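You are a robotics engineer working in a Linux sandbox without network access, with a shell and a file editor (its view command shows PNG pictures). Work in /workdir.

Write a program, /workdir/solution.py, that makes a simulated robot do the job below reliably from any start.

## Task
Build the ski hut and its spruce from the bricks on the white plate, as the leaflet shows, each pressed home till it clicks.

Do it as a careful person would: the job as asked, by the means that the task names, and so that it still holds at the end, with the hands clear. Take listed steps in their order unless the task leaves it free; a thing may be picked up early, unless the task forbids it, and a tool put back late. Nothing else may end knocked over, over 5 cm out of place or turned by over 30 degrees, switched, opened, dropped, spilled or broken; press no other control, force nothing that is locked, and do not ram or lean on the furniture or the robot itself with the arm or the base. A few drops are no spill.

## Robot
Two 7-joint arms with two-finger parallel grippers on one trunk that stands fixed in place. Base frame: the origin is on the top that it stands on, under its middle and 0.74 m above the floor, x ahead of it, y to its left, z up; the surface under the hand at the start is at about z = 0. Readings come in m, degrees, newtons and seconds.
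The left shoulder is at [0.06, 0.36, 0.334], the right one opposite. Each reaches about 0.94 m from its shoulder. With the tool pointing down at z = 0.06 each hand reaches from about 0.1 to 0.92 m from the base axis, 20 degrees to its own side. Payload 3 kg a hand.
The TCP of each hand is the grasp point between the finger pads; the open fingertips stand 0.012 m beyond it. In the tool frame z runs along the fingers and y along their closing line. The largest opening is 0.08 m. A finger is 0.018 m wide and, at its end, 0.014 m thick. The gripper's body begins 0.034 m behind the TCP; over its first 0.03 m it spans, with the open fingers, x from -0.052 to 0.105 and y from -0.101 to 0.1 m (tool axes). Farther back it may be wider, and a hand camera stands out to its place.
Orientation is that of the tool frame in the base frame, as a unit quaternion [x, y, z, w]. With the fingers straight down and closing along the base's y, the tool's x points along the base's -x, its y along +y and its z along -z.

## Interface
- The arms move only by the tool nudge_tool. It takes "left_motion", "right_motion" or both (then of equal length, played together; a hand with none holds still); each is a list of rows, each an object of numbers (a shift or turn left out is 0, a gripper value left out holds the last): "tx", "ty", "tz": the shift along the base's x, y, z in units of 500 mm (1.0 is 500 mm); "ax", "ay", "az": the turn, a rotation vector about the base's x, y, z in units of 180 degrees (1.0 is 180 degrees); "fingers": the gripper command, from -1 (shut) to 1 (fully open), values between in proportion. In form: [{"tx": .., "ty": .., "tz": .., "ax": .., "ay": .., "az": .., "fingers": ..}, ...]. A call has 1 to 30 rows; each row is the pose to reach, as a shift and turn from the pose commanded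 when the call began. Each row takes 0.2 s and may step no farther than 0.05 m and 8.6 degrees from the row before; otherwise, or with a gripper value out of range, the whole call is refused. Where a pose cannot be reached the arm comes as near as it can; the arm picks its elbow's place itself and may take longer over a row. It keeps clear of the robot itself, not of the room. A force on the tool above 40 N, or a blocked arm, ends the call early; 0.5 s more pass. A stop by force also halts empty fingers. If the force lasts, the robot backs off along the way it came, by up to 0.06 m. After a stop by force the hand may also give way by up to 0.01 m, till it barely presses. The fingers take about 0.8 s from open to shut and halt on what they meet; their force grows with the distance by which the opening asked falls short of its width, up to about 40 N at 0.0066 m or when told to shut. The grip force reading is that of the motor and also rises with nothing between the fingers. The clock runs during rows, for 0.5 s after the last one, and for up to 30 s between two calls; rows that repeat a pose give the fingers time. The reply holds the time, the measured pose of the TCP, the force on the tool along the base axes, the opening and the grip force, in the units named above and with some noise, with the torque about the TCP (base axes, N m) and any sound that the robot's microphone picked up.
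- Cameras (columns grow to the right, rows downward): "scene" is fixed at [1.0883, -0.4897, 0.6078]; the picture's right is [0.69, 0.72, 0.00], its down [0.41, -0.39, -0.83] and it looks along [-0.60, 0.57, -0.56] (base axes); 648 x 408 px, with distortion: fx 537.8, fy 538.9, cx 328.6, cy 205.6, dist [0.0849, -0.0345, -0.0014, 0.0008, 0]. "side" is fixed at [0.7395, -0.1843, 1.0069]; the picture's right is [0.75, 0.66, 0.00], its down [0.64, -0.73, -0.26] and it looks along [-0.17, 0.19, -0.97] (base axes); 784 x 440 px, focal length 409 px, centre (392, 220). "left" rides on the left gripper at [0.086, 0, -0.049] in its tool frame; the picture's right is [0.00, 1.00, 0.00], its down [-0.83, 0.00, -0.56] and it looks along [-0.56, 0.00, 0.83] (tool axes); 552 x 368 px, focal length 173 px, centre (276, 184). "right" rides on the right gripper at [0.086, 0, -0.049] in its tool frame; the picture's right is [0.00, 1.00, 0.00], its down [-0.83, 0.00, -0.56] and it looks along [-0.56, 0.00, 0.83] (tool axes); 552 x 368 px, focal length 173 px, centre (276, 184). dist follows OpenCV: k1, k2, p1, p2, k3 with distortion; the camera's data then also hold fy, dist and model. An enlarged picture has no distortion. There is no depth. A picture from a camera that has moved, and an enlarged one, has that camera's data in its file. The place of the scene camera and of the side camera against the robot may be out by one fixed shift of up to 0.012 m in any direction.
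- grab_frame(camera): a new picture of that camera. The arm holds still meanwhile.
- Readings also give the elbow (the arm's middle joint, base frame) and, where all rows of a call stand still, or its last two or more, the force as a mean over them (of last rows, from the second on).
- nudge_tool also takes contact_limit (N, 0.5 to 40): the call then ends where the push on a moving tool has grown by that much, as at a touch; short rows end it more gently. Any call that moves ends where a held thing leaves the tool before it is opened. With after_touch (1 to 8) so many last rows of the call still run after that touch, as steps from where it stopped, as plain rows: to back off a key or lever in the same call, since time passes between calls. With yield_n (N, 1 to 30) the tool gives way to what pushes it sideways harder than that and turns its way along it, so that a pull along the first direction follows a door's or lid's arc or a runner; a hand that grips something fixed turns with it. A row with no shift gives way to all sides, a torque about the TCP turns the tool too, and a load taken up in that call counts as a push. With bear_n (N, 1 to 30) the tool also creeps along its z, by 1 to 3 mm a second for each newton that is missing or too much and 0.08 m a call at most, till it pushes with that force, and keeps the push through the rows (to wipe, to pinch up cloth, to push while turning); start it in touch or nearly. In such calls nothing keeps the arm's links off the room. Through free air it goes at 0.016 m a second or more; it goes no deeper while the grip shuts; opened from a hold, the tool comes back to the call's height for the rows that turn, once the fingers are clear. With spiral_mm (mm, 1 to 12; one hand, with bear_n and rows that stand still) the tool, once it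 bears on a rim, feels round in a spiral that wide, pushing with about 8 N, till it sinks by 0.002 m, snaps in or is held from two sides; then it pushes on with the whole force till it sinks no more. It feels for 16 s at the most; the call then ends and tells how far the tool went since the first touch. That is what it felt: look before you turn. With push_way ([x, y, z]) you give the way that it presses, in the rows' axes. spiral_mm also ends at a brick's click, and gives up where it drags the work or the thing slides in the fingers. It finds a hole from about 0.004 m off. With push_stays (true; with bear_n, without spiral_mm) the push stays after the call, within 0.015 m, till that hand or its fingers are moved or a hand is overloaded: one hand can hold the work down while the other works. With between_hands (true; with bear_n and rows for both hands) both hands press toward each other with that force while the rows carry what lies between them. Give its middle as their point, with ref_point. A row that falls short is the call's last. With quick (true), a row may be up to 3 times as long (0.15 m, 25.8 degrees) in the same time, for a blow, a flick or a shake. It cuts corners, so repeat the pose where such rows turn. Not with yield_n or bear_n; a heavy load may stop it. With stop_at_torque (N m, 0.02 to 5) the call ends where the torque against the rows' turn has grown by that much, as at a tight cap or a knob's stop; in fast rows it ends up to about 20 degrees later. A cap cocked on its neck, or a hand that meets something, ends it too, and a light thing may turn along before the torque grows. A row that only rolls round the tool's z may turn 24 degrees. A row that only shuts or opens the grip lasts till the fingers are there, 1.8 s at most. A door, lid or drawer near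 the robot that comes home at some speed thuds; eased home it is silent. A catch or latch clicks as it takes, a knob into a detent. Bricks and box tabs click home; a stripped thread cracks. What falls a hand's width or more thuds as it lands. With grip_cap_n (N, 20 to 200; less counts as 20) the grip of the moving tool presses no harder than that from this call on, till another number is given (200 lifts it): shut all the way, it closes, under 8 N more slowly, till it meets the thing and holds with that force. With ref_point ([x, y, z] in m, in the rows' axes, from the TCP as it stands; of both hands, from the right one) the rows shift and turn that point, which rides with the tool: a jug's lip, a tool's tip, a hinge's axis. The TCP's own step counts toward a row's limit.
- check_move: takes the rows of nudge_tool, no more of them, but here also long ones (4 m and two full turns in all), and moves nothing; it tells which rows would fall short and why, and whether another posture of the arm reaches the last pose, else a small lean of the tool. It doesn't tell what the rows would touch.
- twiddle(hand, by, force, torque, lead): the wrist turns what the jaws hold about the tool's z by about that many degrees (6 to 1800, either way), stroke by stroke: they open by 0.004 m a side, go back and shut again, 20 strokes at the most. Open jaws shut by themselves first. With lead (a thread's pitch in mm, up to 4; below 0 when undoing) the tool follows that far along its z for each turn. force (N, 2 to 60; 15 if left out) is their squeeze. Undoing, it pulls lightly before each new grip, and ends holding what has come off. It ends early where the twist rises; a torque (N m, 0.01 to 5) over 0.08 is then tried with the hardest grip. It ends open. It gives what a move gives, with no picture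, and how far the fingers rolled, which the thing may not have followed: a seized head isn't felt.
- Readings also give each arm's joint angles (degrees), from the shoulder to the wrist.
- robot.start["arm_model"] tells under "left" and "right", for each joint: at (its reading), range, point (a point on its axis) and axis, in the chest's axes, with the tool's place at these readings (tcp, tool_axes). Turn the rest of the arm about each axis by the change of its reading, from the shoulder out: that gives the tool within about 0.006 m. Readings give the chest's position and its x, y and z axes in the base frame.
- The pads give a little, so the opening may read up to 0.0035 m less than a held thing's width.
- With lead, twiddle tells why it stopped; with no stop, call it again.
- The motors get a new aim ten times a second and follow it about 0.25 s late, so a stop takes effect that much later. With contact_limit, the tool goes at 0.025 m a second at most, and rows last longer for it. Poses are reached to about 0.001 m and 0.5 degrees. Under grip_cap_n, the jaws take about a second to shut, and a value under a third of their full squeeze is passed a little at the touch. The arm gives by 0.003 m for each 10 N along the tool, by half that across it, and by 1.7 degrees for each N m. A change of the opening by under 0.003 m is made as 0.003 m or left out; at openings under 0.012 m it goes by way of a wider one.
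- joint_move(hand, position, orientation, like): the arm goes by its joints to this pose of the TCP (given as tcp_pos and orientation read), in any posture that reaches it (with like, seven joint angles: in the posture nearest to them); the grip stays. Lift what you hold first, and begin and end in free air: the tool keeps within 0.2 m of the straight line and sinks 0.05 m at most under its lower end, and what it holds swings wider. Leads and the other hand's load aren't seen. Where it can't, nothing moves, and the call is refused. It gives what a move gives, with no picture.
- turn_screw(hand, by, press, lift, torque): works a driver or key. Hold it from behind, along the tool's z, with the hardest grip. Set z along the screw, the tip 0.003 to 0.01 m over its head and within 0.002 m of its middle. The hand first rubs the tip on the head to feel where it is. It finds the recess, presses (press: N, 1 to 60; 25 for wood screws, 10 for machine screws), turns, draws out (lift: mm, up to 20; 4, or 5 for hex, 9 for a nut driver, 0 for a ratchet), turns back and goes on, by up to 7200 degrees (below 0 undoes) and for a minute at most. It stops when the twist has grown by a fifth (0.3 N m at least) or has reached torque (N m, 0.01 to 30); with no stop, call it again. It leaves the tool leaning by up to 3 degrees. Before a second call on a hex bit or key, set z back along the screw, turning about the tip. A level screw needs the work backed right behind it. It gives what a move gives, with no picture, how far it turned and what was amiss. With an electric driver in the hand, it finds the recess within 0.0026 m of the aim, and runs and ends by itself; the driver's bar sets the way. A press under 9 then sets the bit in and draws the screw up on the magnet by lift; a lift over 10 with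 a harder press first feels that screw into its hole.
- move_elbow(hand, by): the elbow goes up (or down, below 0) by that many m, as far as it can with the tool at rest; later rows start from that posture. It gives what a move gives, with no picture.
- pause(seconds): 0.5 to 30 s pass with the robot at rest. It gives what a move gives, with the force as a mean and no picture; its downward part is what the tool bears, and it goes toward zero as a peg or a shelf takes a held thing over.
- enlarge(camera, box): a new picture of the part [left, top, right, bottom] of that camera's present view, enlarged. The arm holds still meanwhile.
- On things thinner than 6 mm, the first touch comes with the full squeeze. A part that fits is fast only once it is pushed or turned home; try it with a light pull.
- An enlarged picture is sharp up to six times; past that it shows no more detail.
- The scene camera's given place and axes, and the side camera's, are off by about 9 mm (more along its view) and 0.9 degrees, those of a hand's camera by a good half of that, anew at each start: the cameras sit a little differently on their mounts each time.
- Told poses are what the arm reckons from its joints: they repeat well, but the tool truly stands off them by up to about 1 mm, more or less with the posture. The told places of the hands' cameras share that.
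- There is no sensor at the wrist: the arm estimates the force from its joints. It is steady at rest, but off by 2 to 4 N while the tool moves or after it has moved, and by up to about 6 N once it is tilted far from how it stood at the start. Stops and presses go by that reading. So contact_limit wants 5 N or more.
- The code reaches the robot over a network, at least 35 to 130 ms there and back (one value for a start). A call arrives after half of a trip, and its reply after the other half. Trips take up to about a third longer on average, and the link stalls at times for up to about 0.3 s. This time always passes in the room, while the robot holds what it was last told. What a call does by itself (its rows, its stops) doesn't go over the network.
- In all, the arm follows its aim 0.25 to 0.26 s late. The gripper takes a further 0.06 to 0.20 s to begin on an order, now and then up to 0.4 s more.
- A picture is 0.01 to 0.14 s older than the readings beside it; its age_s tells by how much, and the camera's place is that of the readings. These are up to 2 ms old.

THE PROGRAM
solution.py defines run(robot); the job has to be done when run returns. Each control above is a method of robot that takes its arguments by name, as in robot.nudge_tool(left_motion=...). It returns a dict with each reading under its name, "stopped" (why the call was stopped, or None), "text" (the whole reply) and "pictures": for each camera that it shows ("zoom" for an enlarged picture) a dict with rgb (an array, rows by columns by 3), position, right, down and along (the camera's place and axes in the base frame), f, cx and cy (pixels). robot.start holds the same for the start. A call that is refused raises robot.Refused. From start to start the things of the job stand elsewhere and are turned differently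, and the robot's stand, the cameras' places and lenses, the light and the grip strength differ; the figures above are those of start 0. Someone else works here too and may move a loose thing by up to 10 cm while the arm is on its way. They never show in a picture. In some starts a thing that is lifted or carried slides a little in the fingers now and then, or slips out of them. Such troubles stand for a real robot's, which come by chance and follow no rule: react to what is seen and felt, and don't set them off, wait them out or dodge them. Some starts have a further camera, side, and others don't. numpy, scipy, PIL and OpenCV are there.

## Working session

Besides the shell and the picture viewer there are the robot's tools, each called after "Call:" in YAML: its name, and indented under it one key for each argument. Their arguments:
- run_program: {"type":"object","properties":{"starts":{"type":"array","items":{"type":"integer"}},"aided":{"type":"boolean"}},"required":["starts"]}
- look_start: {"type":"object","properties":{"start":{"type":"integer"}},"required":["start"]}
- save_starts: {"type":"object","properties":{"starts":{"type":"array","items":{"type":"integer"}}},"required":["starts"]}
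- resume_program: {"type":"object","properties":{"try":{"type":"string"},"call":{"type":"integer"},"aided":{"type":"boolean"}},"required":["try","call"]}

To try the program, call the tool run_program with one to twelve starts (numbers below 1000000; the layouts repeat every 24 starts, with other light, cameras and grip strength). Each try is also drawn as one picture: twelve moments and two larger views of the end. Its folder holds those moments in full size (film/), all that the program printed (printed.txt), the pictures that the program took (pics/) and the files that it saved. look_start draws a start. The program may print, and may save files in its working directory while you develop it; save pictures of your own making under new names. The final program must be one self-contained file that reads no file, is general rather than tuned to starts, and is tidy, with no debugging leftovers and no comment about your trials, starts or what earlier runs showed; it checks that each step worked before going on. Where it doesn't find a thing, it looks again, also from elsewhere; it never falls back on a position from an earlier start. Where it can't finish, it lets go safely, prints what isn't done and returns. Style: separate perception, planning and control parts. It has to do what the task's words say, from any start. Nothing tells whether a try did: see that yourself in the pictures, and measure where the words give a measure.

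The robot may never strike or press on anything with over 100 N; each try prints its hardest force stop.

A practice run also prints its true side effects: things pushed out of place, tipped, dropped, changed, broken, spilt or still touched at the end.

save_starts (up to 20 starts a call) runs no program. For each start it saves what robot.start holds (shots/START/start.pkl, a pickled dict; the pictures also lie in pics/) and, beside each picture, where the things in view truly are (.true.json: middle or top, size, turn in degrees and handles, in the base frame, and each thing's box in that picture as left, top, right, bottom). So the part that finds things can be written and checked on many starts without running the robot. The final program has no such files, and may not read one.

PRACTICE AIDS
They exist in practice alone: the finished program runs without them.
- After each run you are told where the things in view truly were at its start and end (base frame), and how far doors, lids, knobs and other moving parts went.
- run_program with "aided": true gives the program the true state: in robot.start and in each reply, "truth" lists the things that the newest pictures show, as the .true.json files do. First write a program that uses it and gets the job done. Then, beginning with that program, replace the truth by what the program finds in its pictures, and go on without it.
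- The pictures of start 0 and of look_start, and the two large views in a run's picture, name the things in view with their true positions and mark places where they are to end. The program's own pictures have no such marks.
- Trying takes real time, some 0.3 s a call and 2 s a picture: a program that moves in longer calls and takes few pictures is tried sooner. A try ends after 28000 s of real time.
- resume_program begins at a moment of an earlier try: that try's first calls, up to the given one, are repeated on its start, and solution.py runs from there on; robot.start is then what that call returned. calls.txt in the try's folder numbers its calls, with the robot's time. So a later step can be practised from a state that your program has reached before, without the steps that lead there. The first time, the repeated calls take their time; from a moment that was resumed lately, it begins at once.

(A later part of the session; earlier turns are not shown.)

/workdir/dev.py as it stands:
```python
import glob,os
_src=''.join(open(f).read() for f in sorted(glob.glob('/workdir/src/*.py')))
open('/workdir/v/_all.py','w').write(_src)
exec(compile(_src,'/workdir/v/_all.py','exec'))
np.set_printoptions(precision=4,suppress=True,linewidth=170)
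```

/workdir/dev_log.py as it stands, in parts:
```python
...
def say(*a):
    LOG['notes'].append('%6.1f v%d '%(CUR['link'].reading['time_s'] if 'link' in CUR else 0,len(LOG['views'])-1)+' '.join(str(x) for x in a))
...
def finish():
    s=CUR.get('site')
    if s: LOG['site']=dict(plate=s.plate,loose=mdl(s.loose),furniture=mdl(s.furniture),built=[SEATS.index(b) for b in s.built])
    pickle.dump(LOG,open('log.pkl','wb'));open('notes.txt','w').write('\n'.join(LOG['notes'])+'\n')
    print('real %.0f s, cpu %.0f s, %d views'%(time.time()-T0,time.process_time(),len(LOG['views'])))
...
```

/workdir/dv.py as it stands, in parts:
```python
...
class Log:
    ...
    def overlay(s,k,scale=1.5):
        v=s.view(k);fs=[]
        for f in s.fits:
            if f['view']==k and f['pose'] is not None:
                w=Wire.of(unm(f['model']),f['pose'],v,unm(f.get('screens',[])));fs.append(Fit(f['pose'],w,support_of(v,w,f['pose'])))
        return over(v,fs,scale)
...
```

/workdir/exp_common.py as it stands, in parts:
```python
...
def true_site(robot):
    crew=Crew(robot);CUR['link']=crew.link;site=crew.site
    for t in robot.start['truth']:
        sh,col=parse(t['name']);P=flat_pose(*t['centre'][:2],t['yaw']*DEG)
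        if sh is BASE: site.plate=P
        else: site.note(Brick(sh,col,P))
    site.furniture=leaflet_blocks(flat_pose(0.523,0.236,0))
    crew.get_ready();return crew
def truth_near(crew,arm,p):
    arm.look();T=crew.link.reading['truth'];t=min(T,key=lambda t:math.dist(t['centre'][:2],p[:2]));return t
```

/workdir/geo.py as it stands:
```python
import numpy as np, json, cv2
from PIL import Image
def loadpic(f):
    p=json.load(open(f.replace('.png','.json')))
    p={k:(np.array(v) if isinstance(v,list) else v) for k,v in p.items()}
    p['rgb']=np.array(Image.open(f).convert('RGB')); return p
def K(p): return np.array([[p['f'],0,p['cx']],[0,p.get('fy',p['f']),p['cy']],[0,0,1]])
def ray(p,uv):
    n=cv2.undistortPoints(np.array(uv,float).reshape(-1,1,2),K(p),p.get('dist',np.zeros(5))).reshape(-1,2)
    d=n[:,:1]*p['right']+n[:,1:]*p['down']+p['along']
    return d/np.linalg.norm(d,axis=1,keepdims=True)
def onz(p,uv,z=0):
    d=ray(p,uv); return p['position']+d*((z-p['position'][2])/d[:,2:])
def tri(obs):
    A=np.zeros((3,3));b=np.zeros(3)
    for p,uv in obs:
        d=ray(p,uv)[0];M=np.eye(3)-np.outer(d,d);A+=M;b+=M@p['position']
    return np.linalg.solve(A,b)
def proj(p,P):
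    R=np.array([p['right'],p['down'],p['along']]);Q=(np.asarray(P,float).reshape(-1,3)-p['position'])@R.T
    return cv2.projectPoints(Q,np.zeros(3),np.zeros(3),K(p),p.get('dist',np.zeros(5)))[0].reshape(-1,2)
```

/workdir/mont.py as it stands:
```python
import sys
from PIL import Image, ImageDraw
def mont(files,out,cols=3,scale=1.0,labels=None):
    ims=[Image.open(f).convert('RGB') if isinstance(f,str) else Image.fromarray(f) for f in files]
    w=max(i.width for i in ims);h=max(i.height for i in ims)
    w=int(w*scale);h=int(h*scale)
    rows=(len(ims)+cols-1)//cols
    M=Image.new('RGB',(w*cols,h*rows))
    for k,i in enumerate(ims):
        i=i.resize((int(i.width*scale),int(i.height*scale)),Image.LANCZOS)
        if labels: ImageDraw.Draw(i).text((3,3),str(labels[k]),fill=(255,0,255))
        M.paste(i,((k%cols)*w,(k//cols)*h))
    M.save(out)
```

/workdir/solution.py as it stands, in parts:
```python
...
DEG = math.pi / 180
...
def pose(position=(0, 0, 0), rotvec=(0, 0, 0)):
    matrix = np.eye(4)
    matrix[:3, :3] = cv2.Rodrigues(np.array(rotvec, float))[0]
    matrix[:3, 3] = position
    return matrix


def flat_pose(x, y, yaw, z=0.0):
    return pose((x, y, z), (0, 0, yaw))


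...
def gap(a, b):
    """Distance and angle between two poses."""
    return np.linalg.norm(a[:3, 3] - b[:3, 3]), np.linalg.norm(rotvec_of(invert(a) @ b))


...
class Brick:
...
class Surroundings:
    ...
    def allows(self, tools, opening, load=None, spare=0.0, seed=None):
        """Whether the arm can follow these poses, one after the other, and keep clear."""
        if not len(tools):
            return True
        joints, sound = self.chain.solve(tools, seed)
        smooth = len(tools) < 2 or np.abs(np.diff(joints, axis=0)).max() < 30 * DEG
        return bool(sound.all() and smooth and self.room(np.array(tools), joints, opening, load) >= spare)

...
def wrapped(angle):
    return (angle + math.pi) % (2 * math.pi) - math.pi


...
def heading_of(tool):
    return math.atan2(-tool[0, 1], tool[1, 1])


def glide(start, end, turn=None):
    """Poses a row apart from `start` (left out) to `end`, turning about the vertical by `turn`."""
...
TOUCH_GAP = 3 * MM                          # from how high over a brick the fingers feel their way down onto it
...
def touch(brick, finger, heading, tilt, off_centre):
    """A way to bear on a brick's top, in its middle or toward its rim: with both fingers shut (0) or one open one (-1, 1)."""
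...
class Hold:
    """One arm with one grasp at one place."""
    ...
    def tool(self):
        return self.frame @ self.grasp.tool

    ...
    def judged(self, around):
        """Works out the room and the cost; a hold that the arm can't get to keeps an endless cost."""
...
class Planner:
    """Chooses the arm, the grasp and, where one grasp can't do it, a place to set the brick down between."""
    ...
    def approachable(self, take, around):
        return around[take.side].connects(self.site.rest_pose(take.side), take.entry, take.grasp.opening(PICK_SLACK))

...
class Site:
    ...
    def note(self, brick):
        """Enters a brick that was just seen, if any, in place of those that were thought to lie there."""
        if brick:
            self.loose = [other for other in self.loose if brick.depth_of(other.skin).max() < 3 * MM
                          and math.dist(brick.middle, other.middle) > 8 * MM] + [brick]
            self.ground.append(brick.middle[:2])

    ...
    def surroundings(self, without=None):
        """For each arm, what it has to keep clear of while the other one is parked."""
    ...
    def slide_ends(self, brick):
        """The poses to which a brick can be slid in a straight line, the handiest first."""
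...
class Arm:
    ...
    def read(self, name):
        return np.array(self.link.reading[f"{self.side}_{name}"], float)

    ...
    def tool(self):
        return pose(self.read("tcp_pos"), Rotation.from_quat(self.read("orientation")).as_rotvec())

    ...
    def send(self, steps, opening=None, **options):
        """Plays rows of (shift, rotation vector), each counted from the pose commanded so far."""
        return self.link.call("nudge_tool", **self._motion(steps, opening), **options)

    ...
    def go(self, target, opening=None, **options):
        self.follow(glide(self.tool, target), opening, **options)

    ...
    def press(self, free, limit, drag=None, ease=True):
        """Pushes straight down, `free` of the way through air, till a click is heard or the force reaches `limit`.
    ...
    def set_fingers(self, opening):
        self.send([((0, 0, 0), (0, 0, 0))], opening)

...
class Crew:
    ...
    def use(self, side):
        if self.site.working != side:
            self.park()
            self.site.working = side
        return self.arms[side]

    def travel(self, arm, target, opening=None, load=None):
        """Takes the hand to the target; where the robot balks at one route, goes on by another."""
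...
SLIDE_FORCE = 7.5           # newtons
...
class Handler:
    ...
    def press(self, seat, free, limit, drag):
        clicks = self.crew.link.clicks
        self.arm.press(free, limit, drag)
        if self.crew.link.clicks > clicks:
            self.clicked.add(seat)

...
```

```bash
cd /workdir && for s in 24 25 26 27 28 29 30 31; do echo == $s; grep "SABOTAGE\|STRAY\|recognise\|HINDERED\|SLIDE\|relay" runs/024_start$s/notes.txt | grep -v "no clear way" | grep -v "recognise.*None" | sed 's/grasp (.*) //; s/ take (.*//; s/stopped in row/row/' | cut -c1-150 | head -24; done
```

```text
== 24
 242.0 v88 SABOTAGE brown 2x4 (634.80 96.50 79.70 | -179.82 -0.18 36.36)
 245.4 v88 HINDERED the brown 2x4 has slipped out
 248.3 v97 recognise [[0.631, 0.091, 0.01]] brown 2x4 (633.83 98.47 3.42 | -4.62 -3.91 -133.42) lean 6 e 124 cpu 4.1
 248.3 v97 STRAY brown 2x4 (633.83 98.47 3.42 | -4.62 -3.91 -133.42)
 248.3 v97 PLAN brown 2x4 [0.634 0.098] left relay to [0.69 0.06]   room 14 37 cpu 3.7
 269.4 v99 HINDERED the brown 2x4 isn't where it was
 285.2 v105 HINDERED the brown 2x4 isn't where it was
 303.3 v111 HINDERED the brown 2x4 isn't where it was
 309.8 v119 recognise [[0.63, 0.091, 0.01]] brown 2x4 (634.27 98.74 2.37 | -3.45 -7.18 -133.40) lean 8 e 20 cpu 4.3
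 309.8 v119 STRAY brown 2x4 (634.27 98.74 2.37 | -3.45 -7.18 -133.40)
 309.8 v119 PLAN brown 2x4 [0.634 0.099] right relay to [0.69 0.06]   room 15 46 cpu 2.7
 331.2 v121 HINDERED the brown 2x4 isn't where it was
 337.0 v128 recognise [[0.645, 0.107, 0.01]] brown 2x4 (633.73 94.68 -0.15 | -2.21 8.84 46.50) lean 9 e 58 cpu 3.9
 337.0 v128 STRAY brown 2x4 (633.73 94.68 -0.15 | -2.21 8.84 46.50)
 337.0 v128 PLAN brown 2x4 [0.634 0.095] left relay to [0.69 0.06]   room 2 35 cpu 1.9
 359.7 v130 recognise [[0.635, 0.096, 0.011]] brown 2x4 (633.43 99.10 3.84 | -5.27 -4.51 -133.78) lean 7 e 117 cpu 3.6
 522.4 v162 PLAN red slope [0.545 0.149] right relay to [0.66 0.09]   room 2 13 cpu 0.4
 540.9 v165 SABOTAGE red slope (601.10 131.30 104.70 | -179.80 -12.06 -82.60)
 549.4 v165 HINDERED the red slope has slipped out
 592.0 v177 PLAN red slope [0.659 0.184] left relay to [0.66 0.15]   room 2 32 cpu 0.2
 645.4 v185 SABOTAGE red slope (521.60 36.10 112.40 | -179.66 -0.01 2.06)
 649.5 v185 HINDERED the red slope has slipped out
 652.2 v191 recognise [[0.521, 0.022, 0.071], [0.52, 0.038, 0.073], [0.532, 0.016, 0.059], [0.508, 0.079, 0.078]] red slope (526.21 36.19 53.86 | 1.25
== 25
 140.4 v43 SABOTAGE brown 2x4 (363.90 53.10 79.30 | 179.84 0.02 -72.59)
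 145.2 v43 HINDERED the brown 2x4 has slipped out
 301.3 v80 PLAN brown 2x4 [0.888 0.102] left relay to [0.78 0.04]  SLIDE room 21 3 cpu 1.3
 334.5 v83 HINDERED the left arm was stopped: row 3 (left hand): the force on the tool passed its limit at 40 N (the readings are from after the stop)
 338.0 v86 PLAN brown 2x4 [0.88  0.098] left relay to [ 0.76 -0.02]  SLIDE room 27 23 cpu 0.8
 422.6 v101 SABOTAGE red slope (466.30 90.70 96.30 | -179.89 0.03 -32.63)
 425.3 v101 HINDERED the red slope has slipped out
 482.9 v119 SABOTAGE red slope (547.30 66.20 103.90 | 179.86 -0.21 -60.83)
 484.9 v119 HINDERED the red slope has slipped out
 487.5 v123 recognise [[0.558, 0.063, 0.078], [0.545, 0.055, 0.078], [0.511, 0.101, 0.012], [0.542, 0.077, 0.059]] red slope (544.60 69.17 49.62 | -1.
 581.5 v135 PLAN red slope [0.493 0.089] right relay to [0.39 0.06]  SLIDE room 4 25 cpu 1.2
 596.9 v137 HINDERED the red slope isn't where it was
 602.6 v145 recognise [[0.493, 0.067, 0.078], [0.507, 0.076, 0.078], [0.547, -0.001, 0.02], [0.531, -0.002, 0.02]] red slope (493.16 88.39 0.00 | 0.00
 602.6 v145 PLAN red slope [0.493 0.088] left relay to [0.39 0.06]  SLIDE room 2 14 cpu 1.3
 651.3 v148 HINDERED the left arm was stopped: row 6 (left hand): the force on the tool passed its limit at 40 N (the readings are from after the stop
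 655.0 v152 PLAN red slope [0.462 0.081] right relay to [0.45 0.12]   room 5 12 cpu 0.2
 886.2 v192 HINDERED the green 2x4 can't be brought home
== 26
 221.4 v71 SABOTAGE brown 2x4 (584.10 53.60 80.20 | -179.80 0.11 120.10)
 225.8 v71 HINDERED the brown 2x4 has slipped out
 244.8 v78 SABOTAGE brown 2x4 (491.60 14.10 76.50 | 179.89 -0.12 -5.84)
 247.8 v78 HINDERED the brown 2x4 has slipped out
 250.5 v84 recognise [[0.499, 0.046, 0.039], [0.482, 0.044, 0.039], [0.479, 0.026, 0.039], [0.496, 0.029, 0.039]] brown 2x4 (492.91 18.51 29.64 | -0.2
 250.5 v84 STRAY brown 2x4 (492.91 18.51 29.64 | -0.27 0.23 90.83)
 250.5 v84 PLAN brown 2x4 [0.493 0.019] left relay to [0.29 0.03]   room 6 103 cpu 6.0
 288.2 v86 recognise [[0.493, 0.019, 0.041]] brown 2x4 (493.81 17.82 29.58 | 0.60 -0.18 -89.14) lean 1 e 150 cpu 4.0
 339.7 v96 PLAN brown 2x4 [0.045 0.137] right relay to [0.07 0.15]  SLIDE room 8 1 cpu 1.3
 366.5 v99 HINDERED the right arm can't go on along its way
 375.4 v103 recognise [[0.459, -0.026, 0.021], [0.519, -0.034, 0.021], [0.474, -0.031, 0.021], [0.565, -0.037, 0.021]] grey 2x2 (552.30 -25.25 0.00 | 
 500.4 v140 PLAN brown 2x4 [0.072 0.152] right relay to [0.16 0.18]  SLIDE room 12 21 cpu 1.6
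 522.9 v143 HINDERED the right arm was stopped: row 9 (right hand): the force on the tool passed its limit at 40 N (the readings are from after the st
 525.6 v146 PLAN brown 2x4 [0.119 0.17 ] right relay to [0.17 0.17]  SLIDE room 22 29 cpu 1.8
 642.0 v169 HINDERED the red slope has been moved
 659.9 v175 SABOTAGE red slope (346.20 -116.70 104.40 | -179.66 -0.06 18.75)
 664.3 v175 HINDERED the red slope has slipped out
 760.5 v195 PLAN red slope [ 0.394 -0.023] right relay to [ 0.38 -0.03]   room 11 37 cpu 0.4
 902.2 v233 PLAN brown round [0.505 0.121] left relay to [0.5  0.12]   room 14 11 cpu 1.2
1075.7 v262 HINDERED the green slope can't be brought home
== 27
 171.9 v55 PLAN brown 2x2 [0.83  0.044] left relay to [0.72 0.03]   room 27 18 cpu 0.2
 213.3 v62 SABOTAGE brown 2x2 (703.90 24.10 83.00 | 179.74 -0.02 43.58)
 217.6 v62 HINDERED the brown 2x2 has slipped out
 237.4 v75 recognise [[0.693, 0.035, 0.01]] brown 2x2 (692.00 36.78 0.00 | 0.00 0.00 41.78) lean 0 e 78 cpu 2.1
 320.6 v95 SABOTAGE brown 2x4 (775.10 142.90 85.60 | -179.84 12.04 167.31)
 326.3 v95 HINDERED the brown 2x4 has slipped out
 516.0 v142 SABOTAGE red slope (555.60 -3.60 112.50 | 179.99 0.16 -98.11)
 517.9 v142 HINDERED the red slope has slipped out
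 520.3 v148 recognise [[0.513, -0.028, 0.01]] red slope (511.16 -21.36 14.05 | -179.92 40.50 117.22) lean 139 e 69 cpu 3.8
 520.3 v148 STRAY red slope (511.16 -21.36 14.05 | -179.92 40.50 117.22)
 520.3 v148 PLAN red slope [ 0.511 -0.021] left relay to [ 0.46 -0.02]  SLIDE room 12 58 cpu 3.6
 542.4 v150 recognise [[0.515, -0.028, 0.005]] red slope (512.76 -21.50 14.07 | 179.89 40.21 117.12) lean 140 e 84 cpu 3.9
 555.8 v152 recognise [[0.465, -0.028, 0.005]] red slope (462.52 -23.04 14.43 | 179.91 40.20 118.66) lean 140 e 85 cpu 3.6
 555.8 v152 STRAY red slope (462.52 -23.04 14.43 | 179.91 40.20 118.66)
 555.8 v152 PLAN red slope [ 0.463 -0.023] left relay to [0.45 0.  ]  SLIDE room 55 67 cpu 28.1
 591.2 v154 recognise [[0.466, -0.03, 0.006]] red slope (462.40 -23.27 14.45 | 179.90 40.30 118.68) lean 140 e 86 cpu 3.6
 604.8 v156 recognise [[0.451, -0.004, 0.006]] red slope (448.54 1.41 14.50 | 179.96 40.31 118.62) lean 140 e 88 cpu 3.7
 604.8 v156 STRAY red slope (448.54 1.41 14.50 | 179.96 40.31 118.62)
 604.8 v156 PLAN red slope [0.449 0.001] right relay to [ 0.45 -0.04]   room 2 40 cpu 1.8
 625.0 v158 recognise [[0.452, -0.005, 0.006]] red slope (447.15 1.88 15.15 | -178.48 40.45 120.79) lean 140 e 37 cpu 3.2
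 647.1 v160 HINDERED the red slope isn't where it was
 813.4 v198 PLAN green 2x4 [0.225 0.274] right relay to [0.23 0.24]  SLIDE room 5 2 cpu 8.3
 825.4 v201 PLAN green 2x4 [0.225 0.274] right relay to [0.2  0.25]  SLIDE room 1 3 cpu 5.9
 850.0 v205 PLAN green 2x4 [0.202 0.255] left relay to [0.25 0.09]  SLIDE room 13 45 cpu 2.5
== 28
 161.9 v54 SABOTAGE yellow 2x2 (458.10 -65.50 79.00 | 179.76 0.09 -13.90)
 163.5 v54 HINDERED the yellow 2x2 has slipped out
 166.1 v58 recognise [[0.463, -0.051, 0.04], [0.454, -0.08, 0.04], [0.45, -0.063, 0.04], [0.462, -0.032, 0.021]] yellow 2x2 (459.42 -66.24 31.66 | -0.
 166.1 v58 STRAY yellow 2x2 (459.42 -66.24 31.66 | -0.83 -0.79 76.11)
 166.1 v58 PLAN yellow 2x2 [ 0.459 -0.066] right relay to [ 0.32 -0.03]   room 6 33 cpu 5.1
 190.1 v60 recognise [[0.459, -0.066, 0.043]] yellow 2x2 (458.60 -65.78 28.98 | 0.72 0.66 -103.71) lean 1 e 74 cpu 2.0
 201.9 v61 SABOTAGE yellow 2x2 (320.60 -29.70 101.60 | 179.84 -0.02 -103.97)
 208.0 v61 HINDERED the right arm was stopped: row 3 (right hand): the force on the tool changed by as much as was asked; the commanded pose now lies 
 239.0 v73 PLAN brown 2x2 [0.737 0.182] left relay to [0.59 0.03]   room 2 18 cpu 0.3
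 505.3 v131 PLAN red slope [ 0.05  -0.081] left relay to [ 0.13 -0.13]  SLIDE room 20 38 cpu 0.9
 522.1 v134 HINDERED the left arm was stopped: row 11 (left hand): the force on the tool passed its limit at 52 N (the readings are from after the sto
 524.9 v137 PLAN red slope [ 0.1   -0.114] left relay to [ 0.38 -0.06]   room 31 16 cpu 0.2
 575.1 v144 SABOTAGE red slope (425.70 -72.60 113.10 | 179.85 -0.07 -138.63)
 579.4 v144 HINDERED the red slope has slipped out
 581.8 v150 recognise [[0.408, -0.036, 0.01]] red slope (417.90 -31.33 12.41 | -179.88 40.71 44.44) lean 139 e 77 cpu 3.7
 581.8 v150 STRAY red slope (417.90 -31.33 12.41 | -179.88 40.71 44.44)
 581.8 v150 PLAN red slope [ 0.418 -0.031] left relay to [ 0.35 -0.01]  SLIDE room 25 55 cpu 3.1
 600.5 v152 recognise [[0.412, -0.037, 0.004]] red slope (418.55 -33.01 13.94 | 179.69 40.33 44.28) lean 140 e 80 cpu 3.8
 614.8 v154 HINDERED the red slope isn't where it was
 620.0 v160 recognise [[0.414, -0.033, 0.01]] red slope (423.59 -26.59 15.08 | 179.49 41.59 56.49) lean 138 e 62 cpu 4.2
 620.0 v160 STRAY red slope (423.59 -26.59 15.08 | 179.49 41.59 56.49)
 620.0 v160 PLAN red slope [ 0.424 -0.027] left relay to [ 0.39 -0.02]  SLIDE room 25 37 cpu 4.3
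 632.5 v162 recognise [[0.419, -0.033, 0.006]] red slope (423.19 -26.18 13.75 | 179.31 40.43 56.58) lean 140 e 78 cpu 4.6
 645.2 v164 HINDERED the red slope isn't where it was
== 29
 197.5 v61 SABOTAGE brown 2x2 (459.30 75.80 83.20 | 179.96 -0.32 103.24)
 201.6 v61 HINDERED the brown 2x2 has slipped out
 204.4 v65 recognise [[0.457, 0.057, 0.02], [0.473, 0.087, 0.02], [0.472, 0.064, 0.02], [0.456, 0.085, 0.02]] brown 2x2 (458.62 75.94 10.27 | 0.17 0.3
 204.4 v65 STRAY brown 2x2 (458.62 75.94 10.27 | 0.17 0.37 -166.00)
 204.4 v65 PLAN brown 2x2 [0.459 0.076] left relay to [ 0.6 -0.1]   room 2 22 cpu 6.4
 223.5 v67 recognise [[0.459, 0.076, 0.022]] brown 2x2 (458.45 76.21 10.12 | 0.58 -0.43 -166.05) lean 1 e 82 cpu 2.3
 236.3 v68 SABOTAGE brown 2x2 (588.20 -49.20 83.70 | 179.79 -35.22 -128.42)
 244.8 v68 HINDERED the brown 2x2 has slipped out
 268.0 v75 SABOTAGE brown 2x2 (456.20 21.10 82.40 | -179.98 0.11 15.40)
 272.0 v75 HINDERED the brown 2x2 has slipped out
 274.8 v83 recognise [[0.46, 0.014, 0.012], [0.474, 0.016, 0.012], [0.446, 0.019, 0.017], [0.467, 0.031, 0.02]] brown 2x2 (462.83 9.78 23.17 | 177.77 
 274.8 v83 STRAY brown 2x2 (462.83 9.78 23.17 | 177.77 -14.47 105.42)
 274.8 v83 PLAN brown 2x2 [0.463 0.01 ] left relay to [ 0.33 -0.12]   room 2 33 cpu 3.2
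 297.4 v86 recognise [[0.462, 0.013, 0.012]] brown 2x2 (463.23 10.22 25.64 | -164.82 -2.24 14.66) lean 165 e 55 cpu 1.9
 316.3 v88 recognise [[0.327, -0.111, 0.017]] brown 2x2 (329.01 -125.45 15.24 | -90.98 -0.13 15.30) lean 91 e 31 cpu 1.8
 316.3 v88 STRAY brown 2x2 (329.01 -125.45 15.24 | -90.98 -0.13 15.30)
 316.3 v88 PLAN brown 2x2 [ 0.329 -0.125] left relay to [ 0.33 -0.12]   room 28 33 cpu 2.9
 324.6 v90 recognise [[0.326, -0.114, 0.015]] brown 2x2 (329.15 -125.38 15.59 | -90.08 0.07 15.41) lean 90 e 86 cpu 2.0
 342.2 v92 recognise [[0.33, -0.117, 0.019]] brown 2x2 (330.86 -115.16 0.00 | 0.00 0.00 14.27) lean 0 e 85 cpu 1.7
 591.9 v147 PLAN red slope [0.551 0.167] left relay to [0.64 0.08]  SLIDE room 19 46 cpu 1.2
 620.8 v151 HINDERED the red slope isn't where it was
 626.3 v155 PLAN red slope [0.566 0.152] left relay to [0.64 0.07]  SLIDE room 17 51 cpu 1.0
 886.8 v212 PLAN green slope [0.213 0.281] left relay to [0.17 0.14]  SLIDE room 7 47 cpu 2.9
 916.6 v215 HINDERED the left arm was stopped: row 10 (left hand): the force on the tool passed its limit at 40 N (the readings are from after the sto
== 30
 449.7 v175 SABOTAGE brown 2x4 (407.20 236.30 79.50 | -179.75 0.04 33.94)
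 453.6 v175 HINDERED the brown 2x4 has slipped out
 600.0 v213 PLAN red slope [0.259 0.568] left relay to [0.42 0.24]   room 71 16 cpu 0.2
 688.5 v229 PLAN red slope [0.514 0.266] left relay to [0.43 0.24]  SLIDE room 36 0 cpu 0.9
 707.4 v233 PLAN red slope [0.429 0.243] left relay to [0.42 0.24]   room 22 16 cpu 0.2
 932.0 v279 SABOTAGE green 2x4 (405.50 250.10 122.70 | -179.53 -24.34 168.03)
 936.3 v279 HINDERED the green 2x4 has slipped out
 938.6 v283 PLAN green 2x4 [0.393 0.244] right relay to [0.42 0.24]   room 8 21 cpu 0.8
1031.7 v299 SABOTAGE green slope (440.50 272.40 123.40 | 180.00 -0.00 124.46)
1034.9 v299 HINDERED the green slope has slipped out
1076.7 v311 PLAN green slope [0.32  0.467] left relay to [0.43 0.47]  SLIDE room 124 146 cpu 0.6
1101.2 v314 HINDERED the left arm was stopped: row 11 (left hand): the force on the tool passed its limit at 40 N (the readings are from after the sto
== 31
 161.4 v48 SABOTAGE brown 2x2 (572.20 131.20 66.70 | 179.69 -0.19 80.92)
 163.1 v48 HINDERED the brown 2x2 has slipped out
 165.6 v52 recognise [[0.566, 0.127, 0.024], [0.582, 0.133, 0.02], [0.566, 0.142, 0.02], [0.558, 0.087, 0.039]] brown 2x2 (571.31 131.34 8.82 | 9.13 -
 165.6 v52 STRAY brown 2x2 (571.31 131.34 8.82 | 9.13 -2.51 81.10)
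 165.6 v52 PLAN brown 2x2 [0.571 0.131] right relay to [0.65 0.06]   room 3 13 cpu 5.9
 186.8 v54 recognise [[0.573, 0.131, 0.02]] brown 2x2 (572.60 131.34 10.91 | 1.01 9.18 -9.03) lean 9 e 76 cpu 1.7
 383.6 v97 SABOTAGE red slope (518.10 95.10 104.20 | 179.78 -0.23 -2.06)
 387.0 v97 HINDERED the red slope has slipped out
 389.3 v105 recognise [[0.488, 0.062, 0.01]] red slope (497.88 64.83 17.70 | -150.50 34.42 -9.99) lean 136 e 87 cpu 3.2
 389.3 v105 STRAY red slope (497.88 64.83 17.70 | -150.50 34.42 -9.99)
 389.3 v105 PLAN red slope [0.498 0.065] left relay to [ 0.44 -0.12]   room 6 8 cpu 0.3
 400.8 v107 recognise [[0.493, 0.071, 0.009]] red slope (498.93 65.01 19.81 | -149.60 34.84 -9.11) lean 135 e 44 cpu 2.6
 420.2 v109 recognise [[0.426, -0.125, 0.019]] red slope (436.35 -124.43 13.41 | -179.79 40.17 19.73) lean 140 e 76 cpu 3.2
 432.1 v112 HINDERED the red slope has been moved
 475.1 v125 PLAN red slope [0.05  0.121] right relay to [0.38 0.12]   room 6 9 cpu 0.3
 499.1 v128 SABOTAGE red slope (316.90 121.10 104.30 | 179.64 -23.89 -176.64)
 505.4 v128 HINDERED the red slope has slipped out
 509.1 v138 recognise [[0.287, 0.136, 0.01]] red slope (281.10 140.48 15.35 | 179.93 40.43 143.70) lean 140 e 78 cpu 3.5
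 509.1 v138 STRAY red slope (281.10 140.48 15.35 | 179.93 40.43 143.70)
 509.1 v138 PLAN red slope [0.281 0.14 ] right relay to [0.29 0.06]   room 18 13 cpu 25.4
 548.6 v140 recognise [[0.287, 0.136, 0.006]] red slope (280.95 140.96 15.43 | -178.57 40.42 145.99) lean 140 e 38 cpu 3.3
 570.6 v142 recognise [[0.301, 0.052, 0.032]] red slope (285.13 62.42 0.00 | 0.00 0.00 -33.29) lean 0 e 78 cpu 4.0
 618.2 v153 STRAY red slope (436.35 -124.43 13.41 | -179.79 40.17 19.73)
 618.2 v153 PLAN red slope [ 0.436 -0.124] left relay to [ 0.47 -0.12]  SLIDE room 135 144 cpu 24.0
```

```bash
cd /workdir && cat exp_common.py; cat ed.py; cat > t_v.py <<'E'
from dv import *
import sys
ims=[]
for a in sys.argv[1:]:
    r,k=a.split(':');L=Log(r);ims.append(L.overlay(int(k),1))
n=min(3,len(ims));ims+= [np.zeros_like(ims[0])]*(-len(ims)%n)
Image.fromarray(np.vstack([np.hstack(ims[i:i+n]) for i in range(0,len(ims),n)])).save('v/a.png')
E
python t_v.py 024_start24:97 024_start24:99 024_start24:105 024_start27:160 024_start28:152 024_start28:154; grep " v99 \| v98 \| v105 " runs/024_start24/notes.txt | cut -c1-200
```

```text
def parse(name):
    sh=BASE if 'base' in name else LONG if 'four' in name else SLOPE if 'slop' in name else ROUND if 'round' in name else FLAT if 'plate' in name else SQUARE
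    return sh,name.split()[0]
def true_site(robot):
    crew=Crew(robot);CUR['link']=crew.link;site=crew.site
    for t in robot.start['truth']:
        sh,col=parse(t['name']);P=flat_pose(*t['centre'][:2],t['yaw']*DEG)
        if sh is BASE: site.plate=P
        else: site.note(Brick(sh,col,P))
    site.furniture=leaflet_blocks(flat_pose(0.523,0.236,0))
    crew.get_ready();return crew
def truth_near(crew,arm,p):
    arm.look();T=crew.link.reading['truth'];t=min(T,key=lambda t:math.dist(t['centre'][:2],p[:2]));return t
import re
def sub(f,a,b,n=1):
    f=f if '.' in f else next(g for g in __import__('glob').glob('/workdir/src/'+f+'*'))
    s=open(f).read();assert a in s,(f,a);open(f,'w').write(s.replace(a,b,n))
def between(f,a,b,new):
    f=f if '.' in f else next(g for g in __import__('glob').glob('/workdir/src/'+f+'*'))
    s=open(f).read();i=s.index(a);j=s.index(b,i) if b else len(s);open(f,'w').write(s[:i]+new+s[j:])
 269.4 v99 identify [0.635 0.098] None  cpu 0.3
 269.4 v99 recognise [[0.635, 0.098, 0.015]] None  cpu 4.3
 269.4 v99 HINDERED the brown 2x4 isn't where it was
 285.2 v105 identify [0.636 0.099] None  cpu 0.3
 285.2 v105 identify [0.636 0.099] None  cpu 0.2
 285.2 v105 recognise [[0.636, 0.099, 0.012]] None  cpu 3.4
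 285.2 v105 HINDERED the brown 2x4 isn't where it was
```

View /workdir/v/a.png

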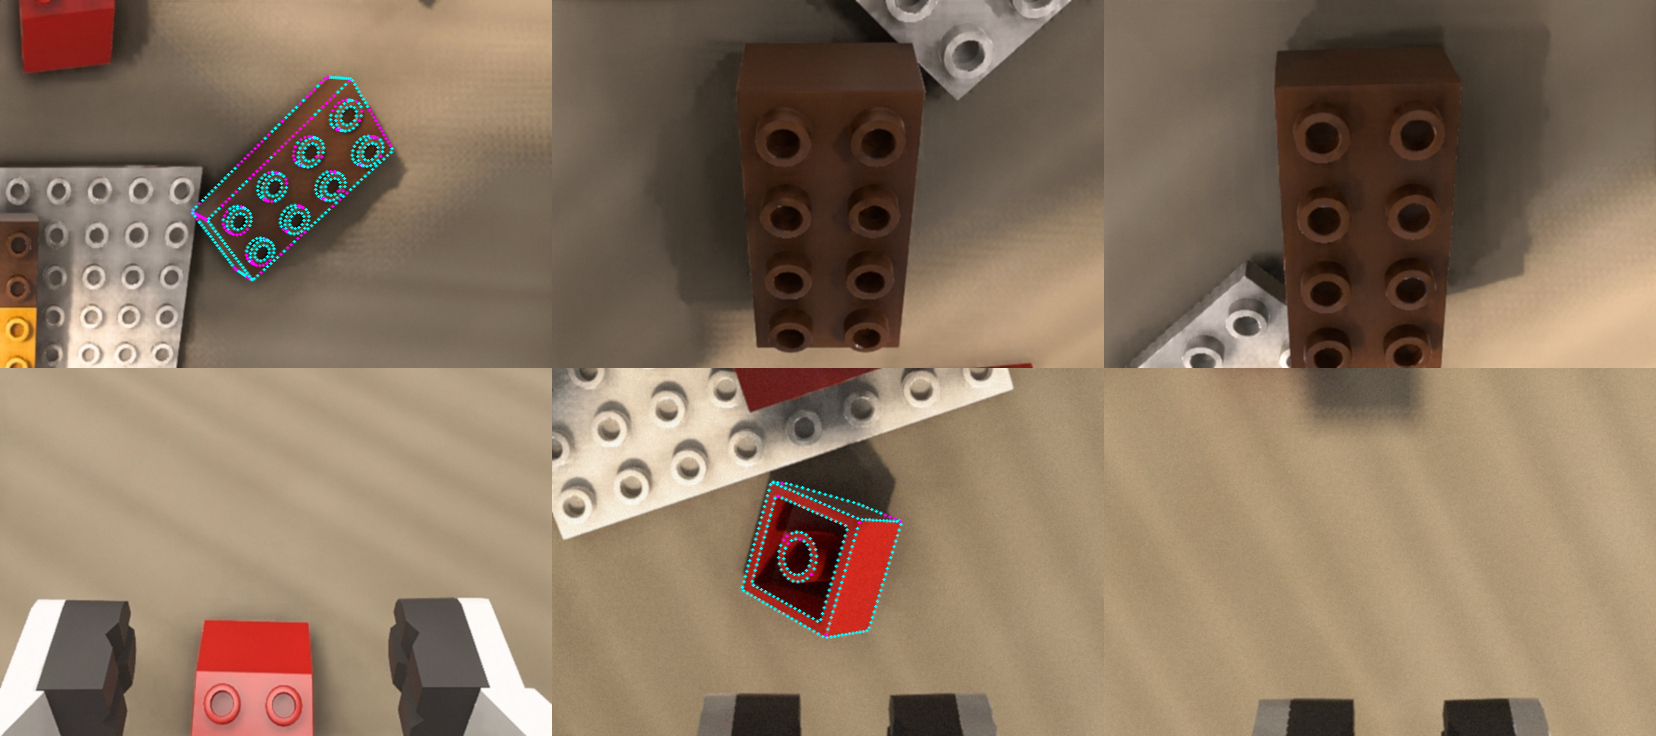

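```bash
cd /workdir && cat > exp_a.py <<'E'
def run(robot):
    crew=true_site(robot);site=crew.site;rng=np.random.default_rng(int(site.plate[0,3]*1e4));pl=Planner(site);n=0
    for brick in list(site.loose):
        if n>=9: break
        around=site.surroundings(without=brick);ends=[e for e in site.slide_ends(brick) if 0.055<gap(e,brick.pose)[0]<0.12]
        if not ends: continue
        plan=None
        for _ in range(60):
            side='left' if brick.pose[1,3]>-0.05 else 'right'
            tilt=rng.choice([0,25,-25,-42,42,-55])*DEG;g=touch(brick,0,rng.uniform(0,6.28),tilt,0);end=ends[rng.integers(len(ends))]
            take,put=Hold(side,g,brick.pose).judged(around),Hold(side,g,end).judged(around)
            if take.cost<1 and put.cost<1 and pl.approachable(take,around) and around[side].allows(glide(take.tool,put.tool),0): plan=take,put;break
        if not plan: continue
        variant=n%3;n+=1
        try:
            arm=crew.use(side);crew.travel(arm,take.entry,0);arm.set_fingers(0);arm.go(take.tool,contact_limit=9)
            shift=(put.frame-take.frame)[:3,3];z0=arm.tool[2,3];F=[];f0=arm.read('wrist_force')
            if variant==0:
                arm.press(TOUCH_GAP,SLIDE_FORCE,ease=False);rows=math.ceil(np.linalg.norm(shift)/0.016)
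                for k in range(rows):
                    r=arm.send([(shift/rows/2,(0,0,0)),(shift/rows,(0,0,0))]);F.append('%.1f%s'%((arm.tool[2,3]-z0)*1e3,np.round(arm.read('wrist_force')-f0).astype(int).tolist()))
                    if r['stopped']: F.append('STOP');break
            else:
                N=(5,8)[variant-1];rows=math.ceil(np.linalg.norm(shift)/0.005)
                r=arm.send([((0,0,0),(0,0,0))]*4,bear_n=N,push_way=[0,0,-1]);F.append('%.1f%s'%((arm.tool[2,3]-z0)*1e3,np.round(arm.read('wrist_force')-f0).astype(int).tolist()))
                r=arm.send([(shift*(k+1)/rows,(0,0,0)) for k in range(rows)],bear_n=N,push_way=[0,0,-1]);F.append('%.1f%s %s'%((arm.tool[2,3]-z0)*1e3,np.round(arm.read('wrist_force')-f0).astype(int).tolist(),r['stopped']))
                if n<4: say(r['text'][:600])
            arm.send([((0,0,0.015),(0,0,0))],0.03);arm.go(put.entry)
            t=truth_near(crew,arm,(brick.pose[:3,3]+end[:3,3])/2 if False else end[:3,3])
            miss=math.dist(t['centre'][:2],end[:2,3])*1e3
            say('EXP',variant,brick,'tilt',round(tilt/DEG),'dir',round(wrapped(math.atan2(shift[1],shift[0])-heading_of(take.tool))/DEG),'len %.0f'%(np.linalg.norm(shift)*1e3),'miss %.0f'%miss,t['name'][:9],t.get('tilt'),' '.join(F))
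            site.loose.remove(brick);site.note(Brick(brick.shape,brick.colour,flat_pose(*t['centre'][:2],t['yaw']*DEG)))
        except Hindered as t: say('EXP trouble',t);arm.send([((0,0,0.03),(0,0,0))])
    finish()
E
cat src/*.py dev_log.py exp_common.py exp_a.py > solution.py && python -c "import solution"
```

```text
(no output)
```

Call:
run_program:
  starts: [25,28,29]
  aided: true

```text
start 25: the program ran to its end; ended at 206 s after 151 calls; force stops 4, the hardest at 54 N; side effects: none; picture: runs/025_start25/film.png
truly, at the start (base frame, m): white base plate middle [0.554, 0.019, 0.005], turned -61.0 degrees; brown two-by-four brick middle [0.888, 0.101, 0.012], turned 55.0 degrees; brown two-by-two brick middle [0.509, 0.146, 0.012], turned 27.0 degrees; yellow two-by-two brick middle [0.211, -0.187, 0.012], turned 142.0 degrees; brown two-by-four brick middle [0.176, 0.05, 0.012], turned 95.0 degrees; brown two-by-four brick middle [0.795, -0.008, 0.012], turned -175.0 degrees; red two-by-two sloped brick middle [0.411, 0.149, 0.012], turned -99.0 degrees; red two-by-two sloped brick middle [0.361, 0.123, 0.012], turned -177.0 degrees; red two-by-two sloped brick middle [0.372, -0.179, 0.012], turned 146.0 degrees; red two-by-two sloped brick middle [0.476, -0.112, 0.012], turned 37.0 degrees; grey two-by-two brick middle [0.633, -0.152, 0.012], turned -72.0 degrees; white two-by-two building plate middle [0.605, 0.137, 0.005], turned 83.0 degrees; brown round brick middle [0.705, 0.055, 0.012], turned -103.0 degrees; green two-by-four brick middle [0.121, 0.213, 0.012], turned 57.0 degrees; green two-by-two sloped brick middle [0.285, 0.106, 0.012], turned -178.0 degrees; green two-by-two sloped brick middle [0.137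, -0.04, 0.012], turned -146.0 degrees
truly, at the end (base frame, m): white base plate middle [0.554, 0.019, 0.005], turned -61.0 degrees; brown two-by-four brick middle [0.804, 0.098, 0.012], turned 54.0 degrees; brown two-by-two brick middle [0.451, 0.087, 0.012], turned 27.0 degrees; yellow two-by-two brick middle [0.208, -0.175, 0.012], turned 143.0 degrees; brown two-by-four brick middle [0.181, 0.059, 0.012], turned 92.0 degrees; brown two-by-four brick middle [0.729, 0.01, 0.012], turned -175.0 degrees; red two-by-two sloped brick middle [0.481, 0.149, 0.012], turned -99.0 degrees; red two-by-two sloped brick middle [0.405, 0.048, 0.012], turned -176.0 degrees; red two-by-two sloped brick middle [0.372, -0.179, 0.012], turned 146.0 degrees; red two-by-two sloped brick middle [0.502, -0.106, 0.012], turned 37.0 degrees; grey two-by-two brick middle [0.633, -0.152, 0.012], turned -72.0 degrees; white two-by-two building plate middle [0.605, 0.137, 0.005], turned 83.0 degrees; brown round brick middle [0.705, 0.055, 0.012], turned -103.0 degrees; green two-by-four brick middle [0.121, 0.213, 0.012], turned 57.0 degrees; green two-by-two sloped brick middle [0.285, 0.106, 0.012], turned -178.0 degrees; green two-by-two sloped brick middle [0.137, -0.04, 0.012], turned -146.0 degrees
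real 152 s, cpu 3 s, 9 views

start 28: the program ran to its end; ended at 180 s after 152 calls; force stops 1, the hardest at 51 N; side effects: none; picture: runs/025_start28/film.png
truly, at the start (base frame, m): white base plate middle [0.482, -0.052, 0.005], turned 79.0 degrees; brown two-by-four brick middle [0.801, 0.188, 0.012], turned 86.0 degrees; brown two-by-two brick middle [0.737, 0.183, 0.012], turned -131.0 degrees; yellow two-by-two brick middle [0.234, -0.035, 0.012], turned -28.0 degrees; brown two-by-four brick middle [0.357, 0.072, 0.012], turned -127.0 degrees; brown two-by-four brick middle [0.772, -0.178, 0.012], turned -100.0 degrees; red two-by-two sloped brick middle [0.362, -0.148, 0.012], turned -154.0 degrees; red two-by-two sloped brick middle [0.051, -0.081, 0.012], turned 16.0 degrees; red two-by-two sloped brick middle [0.236, 0.123, 0.012], turned -71.0 degrees; red two-by-two sloped brick middle [0.754, 0.034, 0.012], turned 141.0 degrees; grey two-by-two brick middle [0.863, -0.114, 0.012], turned -142.0 degrees; white two-by-two building plate middle [0.623, -0.049, 0.005], turned -100.0 degrees; brown round brick middle [0.834, 0.01, 0.012], turned -32.0 degrees; green two-by-four brick middle [0.445, 0.076, 0.012], turned -5.0 degrees; green two-by-two sloped brick middle [0.331, 0.178, 0.012], turned -40.0 degrees; green two-by-two sloped brick middle [0.167, 0.262, 0.012], turned -131.0 degrees
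truly, at the end (base frame, m): white base plate middle [0.482, -0.052, 0.005], turned 79.0 degrees; brown two-by-four brick middle [0.783, 0.101, 0.012], turned 82.0 degrees; brown two-by-two brick middle [0.712, 0.099, 0.012], turned -129.0 degrees; yellow two-by-two brick middle [0.171, -0.069, 0.012], turned -29.0 degrees; brown two-by-four brick middle [0.295, 0.087, 0.012], turned -127.0 degrees; brown two-by-four brick middle [0.671, -0.15, 0.012], turned -100.0 degrees; red two-by-two sloped brick middle [0.269, -0.093, 0.012], turned -154.0 degrees; red two-by-two sloped brick middle [0.051, -0.081, 0.012], turned 16.0 degrees; red two-by-two sloped brick middle [0.218, 0.093, 0.012], turned -71.0 degrees; red two-by-two sloped brick middle [0.706, -0.015, 0.012], turned 141.0 degrees; grey two-by-two brick middle [0.785, -0.037, 0.012], turned -143.0 degrees; white two-by-two building plate middle [0.623, -0.049, 0.005], turned -100.0 degrees; brown round brick middle [0.834, 0.01, 0.012], turned -32.0 degrees; green two-by-four brick middle [0.445, 0.076, 0.012], turned -5.0 degrees; green two-by-two sloped brick middle [0.331, 0.178, 0.012], turned -40.0 degrees; green two-by-two sloped brick middle [0.167, 0.262, 0.012], turned -131.0 degrees
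real 141 s, cpu 3 s, 9 views

start 29: the program ran to its end; ended at 199 s after 152 calls; force stops 2, the hardest at 44 N; side effects: none; picture: runs/025_start29/film.png
truly, at the start (base frame, m): white base plate middle [0.438, 0.075, 0.005], turned 2.0 degrees; brown two-by-four brick middle [0.656, -0.219, 0.012], turned 55.0 degrees; brown two-by-two brick middle [0.595, 0.113, 0.012], turned -146.0 degrees; yellow two-by-two brick middle [0.212, -0.092, 0.012], turned 164.0 degrees; brown two-by-four brick middle [0.216, -0.001, 0.012], turned 51.0 degrees; brown two-by-four brick middle [0.803, -0.01, 0.012], turned -119.0 degrees; red two-by-two sloped brick middle [0.413, -0.022, 0.012], turned 111.0 degrees; red two-by-two sloped brick middle [0.299, 0.049, 0.012], turned -130.0 degrees; red two-by-two sloped brick middle [0.551, 0.167, 0.012], turned -4.0 degrees; red two-by-two sloped brick middle [0.475, -0.044, 0.012], turned -25.0 degrees; grey two-by-two brick middle [0.613, 0.18, 0.012], turned -135.0 degrees; white two-by-two building plate middle [0.701, 0.007, 0.005], turned 176.0 degrees; brown round brick middle [0.571, 0.033, 0.012], turned 174.0 degrees; green two-by-four brick middle [0.116, -0.053, 0.012], turned 46.0 degrees; green two-by-two sloped brick middle [0.213, 0.281, 0.012], turned 50.0 degrees; green two-by-two sloped brick middle [0.246, 0.17, 0.012], turned -151.0 degrees
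truly, at the end (base frame, m): white base plate middle [0.438, 0.075, 0.005], turned 2.0 degrees; brown two-by-four brick middle [0.674, -0.156, 0.012], turned 54.0 degrees; brown two-by-two brick middle [0.636, 0.042, 0.012], turned -146.0 degrees; yellow two-by-two brick middle [0.268, -0.059, 0.012], turned 164.0 degrees; brown two-by-four brick middle [0.234, 0.067, 0.012], turned 53.0 degrees; brown two-by-four brick middle [0.791, -0.02, 0.012], turned -119.0 degrees; red two-by-two sloped brick middle [0.35, -0.006, 0.012], turned 109.0 degrees; red two-by-two sloped brick middle [0.304, 0.063, 0.012], turned -124.0 degrees; red two-by-two sloped brick middle [0.449, 0.168, 0.012], turned -1.0 degrees; red two-by-two sloped brick middle [0.55, -0.117, 0.012], turned -25.0 degrees; grey two-by-two brick middle [0.613, 0.18, 0.012], turned -135.0 degrees; white two-by-two building plate middle [0.701, 0.007, 0.005], turned 176.0 degrees; brown round brick middle [0.571, 0.033, 0.012], turned 174.0 degrees; green two-by-four brick middle [0.116, -0.053, 0.012], turned 46.0 degrees; green two-by-two sloped brick middle [0.213, 0.281, 0.012], turned 50.0 degrees; green two-by-two sloped brick middle [0.246, 0.17, 0.012], turned -151.0 degrees
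real 147 s, cpu 3 s, 9 views
```

```bash
cd /workdir && cat runs/025_start*/notes.txt | grep EXP | cut -d' ' -f4- | sed 's/^v[0-9]* //; s/stopped in row/row/; s/(left hand): the force on the tool passed its limit//; s/(the readings.*//; s/, /,/g' | sort -s -k2,2 | cut -c1-210; grep -v "EXP\|travel\|fingers" runs/025_start25/notes.txt | head -30 | cut -c1-300
```

```text
EXP 0 brown 2x4 tilt 42 dir -26 len 90 miss 7 brown two 0 -3.7[0,-2,7] -4.0[2,-3,8] -4.0[1,-3,7] -4.1[2,-3,8] -3.9[2,-2,8] -3.9[1,-2,8]
EXP 0 brown 2x4 tilt -25 dir -110 len 110 miss 67 green two 0 -5.4[-2,1,-1] STOP
EXP 0 red slope tilt -25 dir -173 len 90 miss 3 red two-b 0 -5.2[-2,2,6] -5.3[-3,2,7] -5.3[-4,0,7] -5.2[-4,0,6] -5.4[-4,2,6] -5.5[-3,1,8]
EXP 0 brown 2x4 tilt 42 dir 8 len 90 miss 5 brown two 0 -3.3[1,4,10] -3.0[1,3,9] -3.1[1,3,9] -3.1[0,4,9] -3.0[1,3,9] -2.7[1,3,10]
EXP 0 brown 2x4 tilt 0 dir 156 len 70 miss 6 brown two 0 -2.5[4,-2,11] -2.5[5,-1,9] -2.4[5,0,10] -2.2[4,-3,10] -2.3[6,-2,11]
EXP 0 red slope tilt 25 dir -121 len 90 miss 55 red two-b 0 -3.9[1,5,10] -3.9[1,5,9] -4.6[0,1,0] STOP
EXP 0 brown 2x4 tilt -25 dir -127 len 70 miss 5 brown two 0 -2.2[-2,-3,10] -2.5[-1,-2,8] -2.3[-1,-2,11] -2.3[0,-2,9] -2.2[-1,-3,9]
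EXP 0 brown 2x4 tilt 42 dir 106 len 70 miss 0 brown two 0 -5.9[-2,-2,9] -6.1[-2,-4,8] -5.8[-1,-2,10] -6.0[-1,0,11] -6.0[-2,-1,10]
EXP 0 red slope tilt 42 dir 83 len 90 miss 75 red two-b 0 -6.5[-1,-1,7] -6.3[0,1,5] STOP
EXP 1 brown 2x2 tilt 0 dir 170 len 90 miss 7 brown two 0 -3.3[1,-1,1] -3.2[0,1,4] None
EXP 1 brown 2x4 tilt 25 dir 12 len 70 miss 2 brown two 0 -3.6[1,0,3] -3.4[4,2,4] None
EXP 1 red slope tilt 25 dir 109 len 110 miss 110 red two-b 0 -0.7[-1,-1,0] -11.2[2,-2,-1] None
EXP 1 brown 2x2 tilt 25 dir 9 len 90 miss 3 brown two 0 -2.9[2,2,6] -3.0[1,4,6] None
EXP 1 brown 2x4 tilt 0 dir 150 len 110 miss 5 brown two 0 -2.6[-1,0,5] -2.7[4,-2,6] None
EXP 1 red slope tilt 42 dir 57 len 70 miss 2 red two-b 0 -3.0[1,1,2] -3.1[2,2,4] None
EXP 1 brown 2x2 tilt 0 dir -63 len 90 miss 8 brown two 0 -2.8[-1,-1,6] -2.8[-1,0,2] None
EXP 1 brown 2x4 tilt 25 dir 11 len 90 miss 67 white two 0 -1.9[-1,0,0] -3.2[-2,2,4] row 7  at 44 N 
EXP 1 red slope tilt -25 dir 51 len 110 miss 8 red two-b 0 -2.1[0,0,0] -2.8[4,3,4] None
EXP 2 yellow 2x2 tilt 42 dir 33 len 110 miss 83 green two 0 -2.1[-1,0,0] -2.7[-1,-1,-3] row 8 (right hand): the force on the tool passed its limit at 40 N 
EXP 2 red slope tilt 0 dir 37 len 110 miss 40 red two-b 0 -3.8[-2,2,9] -3.5[1,0,-2] row 17  at 40 N 
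EXP 2 red slope tilt 25 dir 108 len 90 miss 63 red two-b 0 -3.6[-1,1,-1] -3.4[-1,0,-2] row 7 (right hand): the force on the tool passed its limit at 40 N 
EXP 2 yellow 2x2 tilt 25 dir 143 len 70 miss 3 yellow tw 0 -4.0[-2,1,11] -3.8[3,3,7] None
EXP 2 red slope tilt 0 dir 109 len 110 miss 2 red two-b 0 -2.8[0,0,6] -2.7[2,0,6] None
EXP 2 grey 2x2 tilt 42 dir -122 len 110 miss 1 grey two- 0 -3.7[-2,-1,8] -4.0[0,-3,9] None
EXP 2 yellow 2x2 tilt 25 dir -92 len 70 miss 5 yellow tw 0 -2.8[0,-2,8] -2.6[-4,0,9] None
EXP 2 red slope tilt 25 dir -35 len 70 miss 5 red two-b 0 -3.8[1,0,3] -5.4[0,2,5] None
EXP 2 red slope tilt 42 dir 123 len 110 miss 6 red two-b 0 -2.4[0,0,5] -2.4[-3,0,4] None
  22.9 v-1 press None -4.0/3 -4.1/6 -4.1/9
  50.3 v0 time_s: 50.3
left_tcp_pos: [0.4454, 0.0822, 0.0349]
left_orientation: [-0.459, 0.888, 0.001, 0.002]
left_wrist_force: [0.9, 0.8, 4.9]
left_moment: [0.09, 0.09, -0.08]
left_opening: 0.0
left_grasp_force: 17.6
left_joint angles: [53.7, 25.1, -14.4, 139.7, 20.1, 16.9, 75.9]
left_elbow: [0.199, 0.2059, 0.586]
right_tcp_pos: [0.4012, -0.4797, 0.4192]
right_orientation: [-0.001, 1.0, 0.0, 0.0]
right_wrist_force: [-3.0, -0.2, 2.6]
right_moment: [-0.05, -0.34, 0.01]
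right_opening: 0.0799
right_grasp_force: 0.1
right_joint angles: [-2.8, -37.1, -13.1, 139.7, -8.1, 76.8, -11.5]
right_elbow: [-0.067, -0.
  71.5 v1 !! nudge_tool stopped in row 8 (right hand): the force on the tool passed its limit at 40 N (the readings are from after the stop); the commanded pose is now the measured one []
  71.5 v1 time_s: 71.5
left_tcp_pos: [0.4009, 0.4797, 0.4207]
left_orientation: [0.002, 1.0, 0.002, 0.002]
left_wrist_force: [0.0, 1.7, -0.7]
left_moment: [-0.15, 0.0, -0.2]
left_opening: 0.0301
left_grasp_force: 0.1
left_joint angles: [-6.8, -36.8, -9.9, 139.8, -6.2, 76.5, -13.5]
left_elbow: [-0.0648, 0.3589, 0.6362]
right_tcp_pos: [0.2133, -0.1542, 0.0392]
right_orientation: [-0.447, 0.818, -0.175, -0.316]
```

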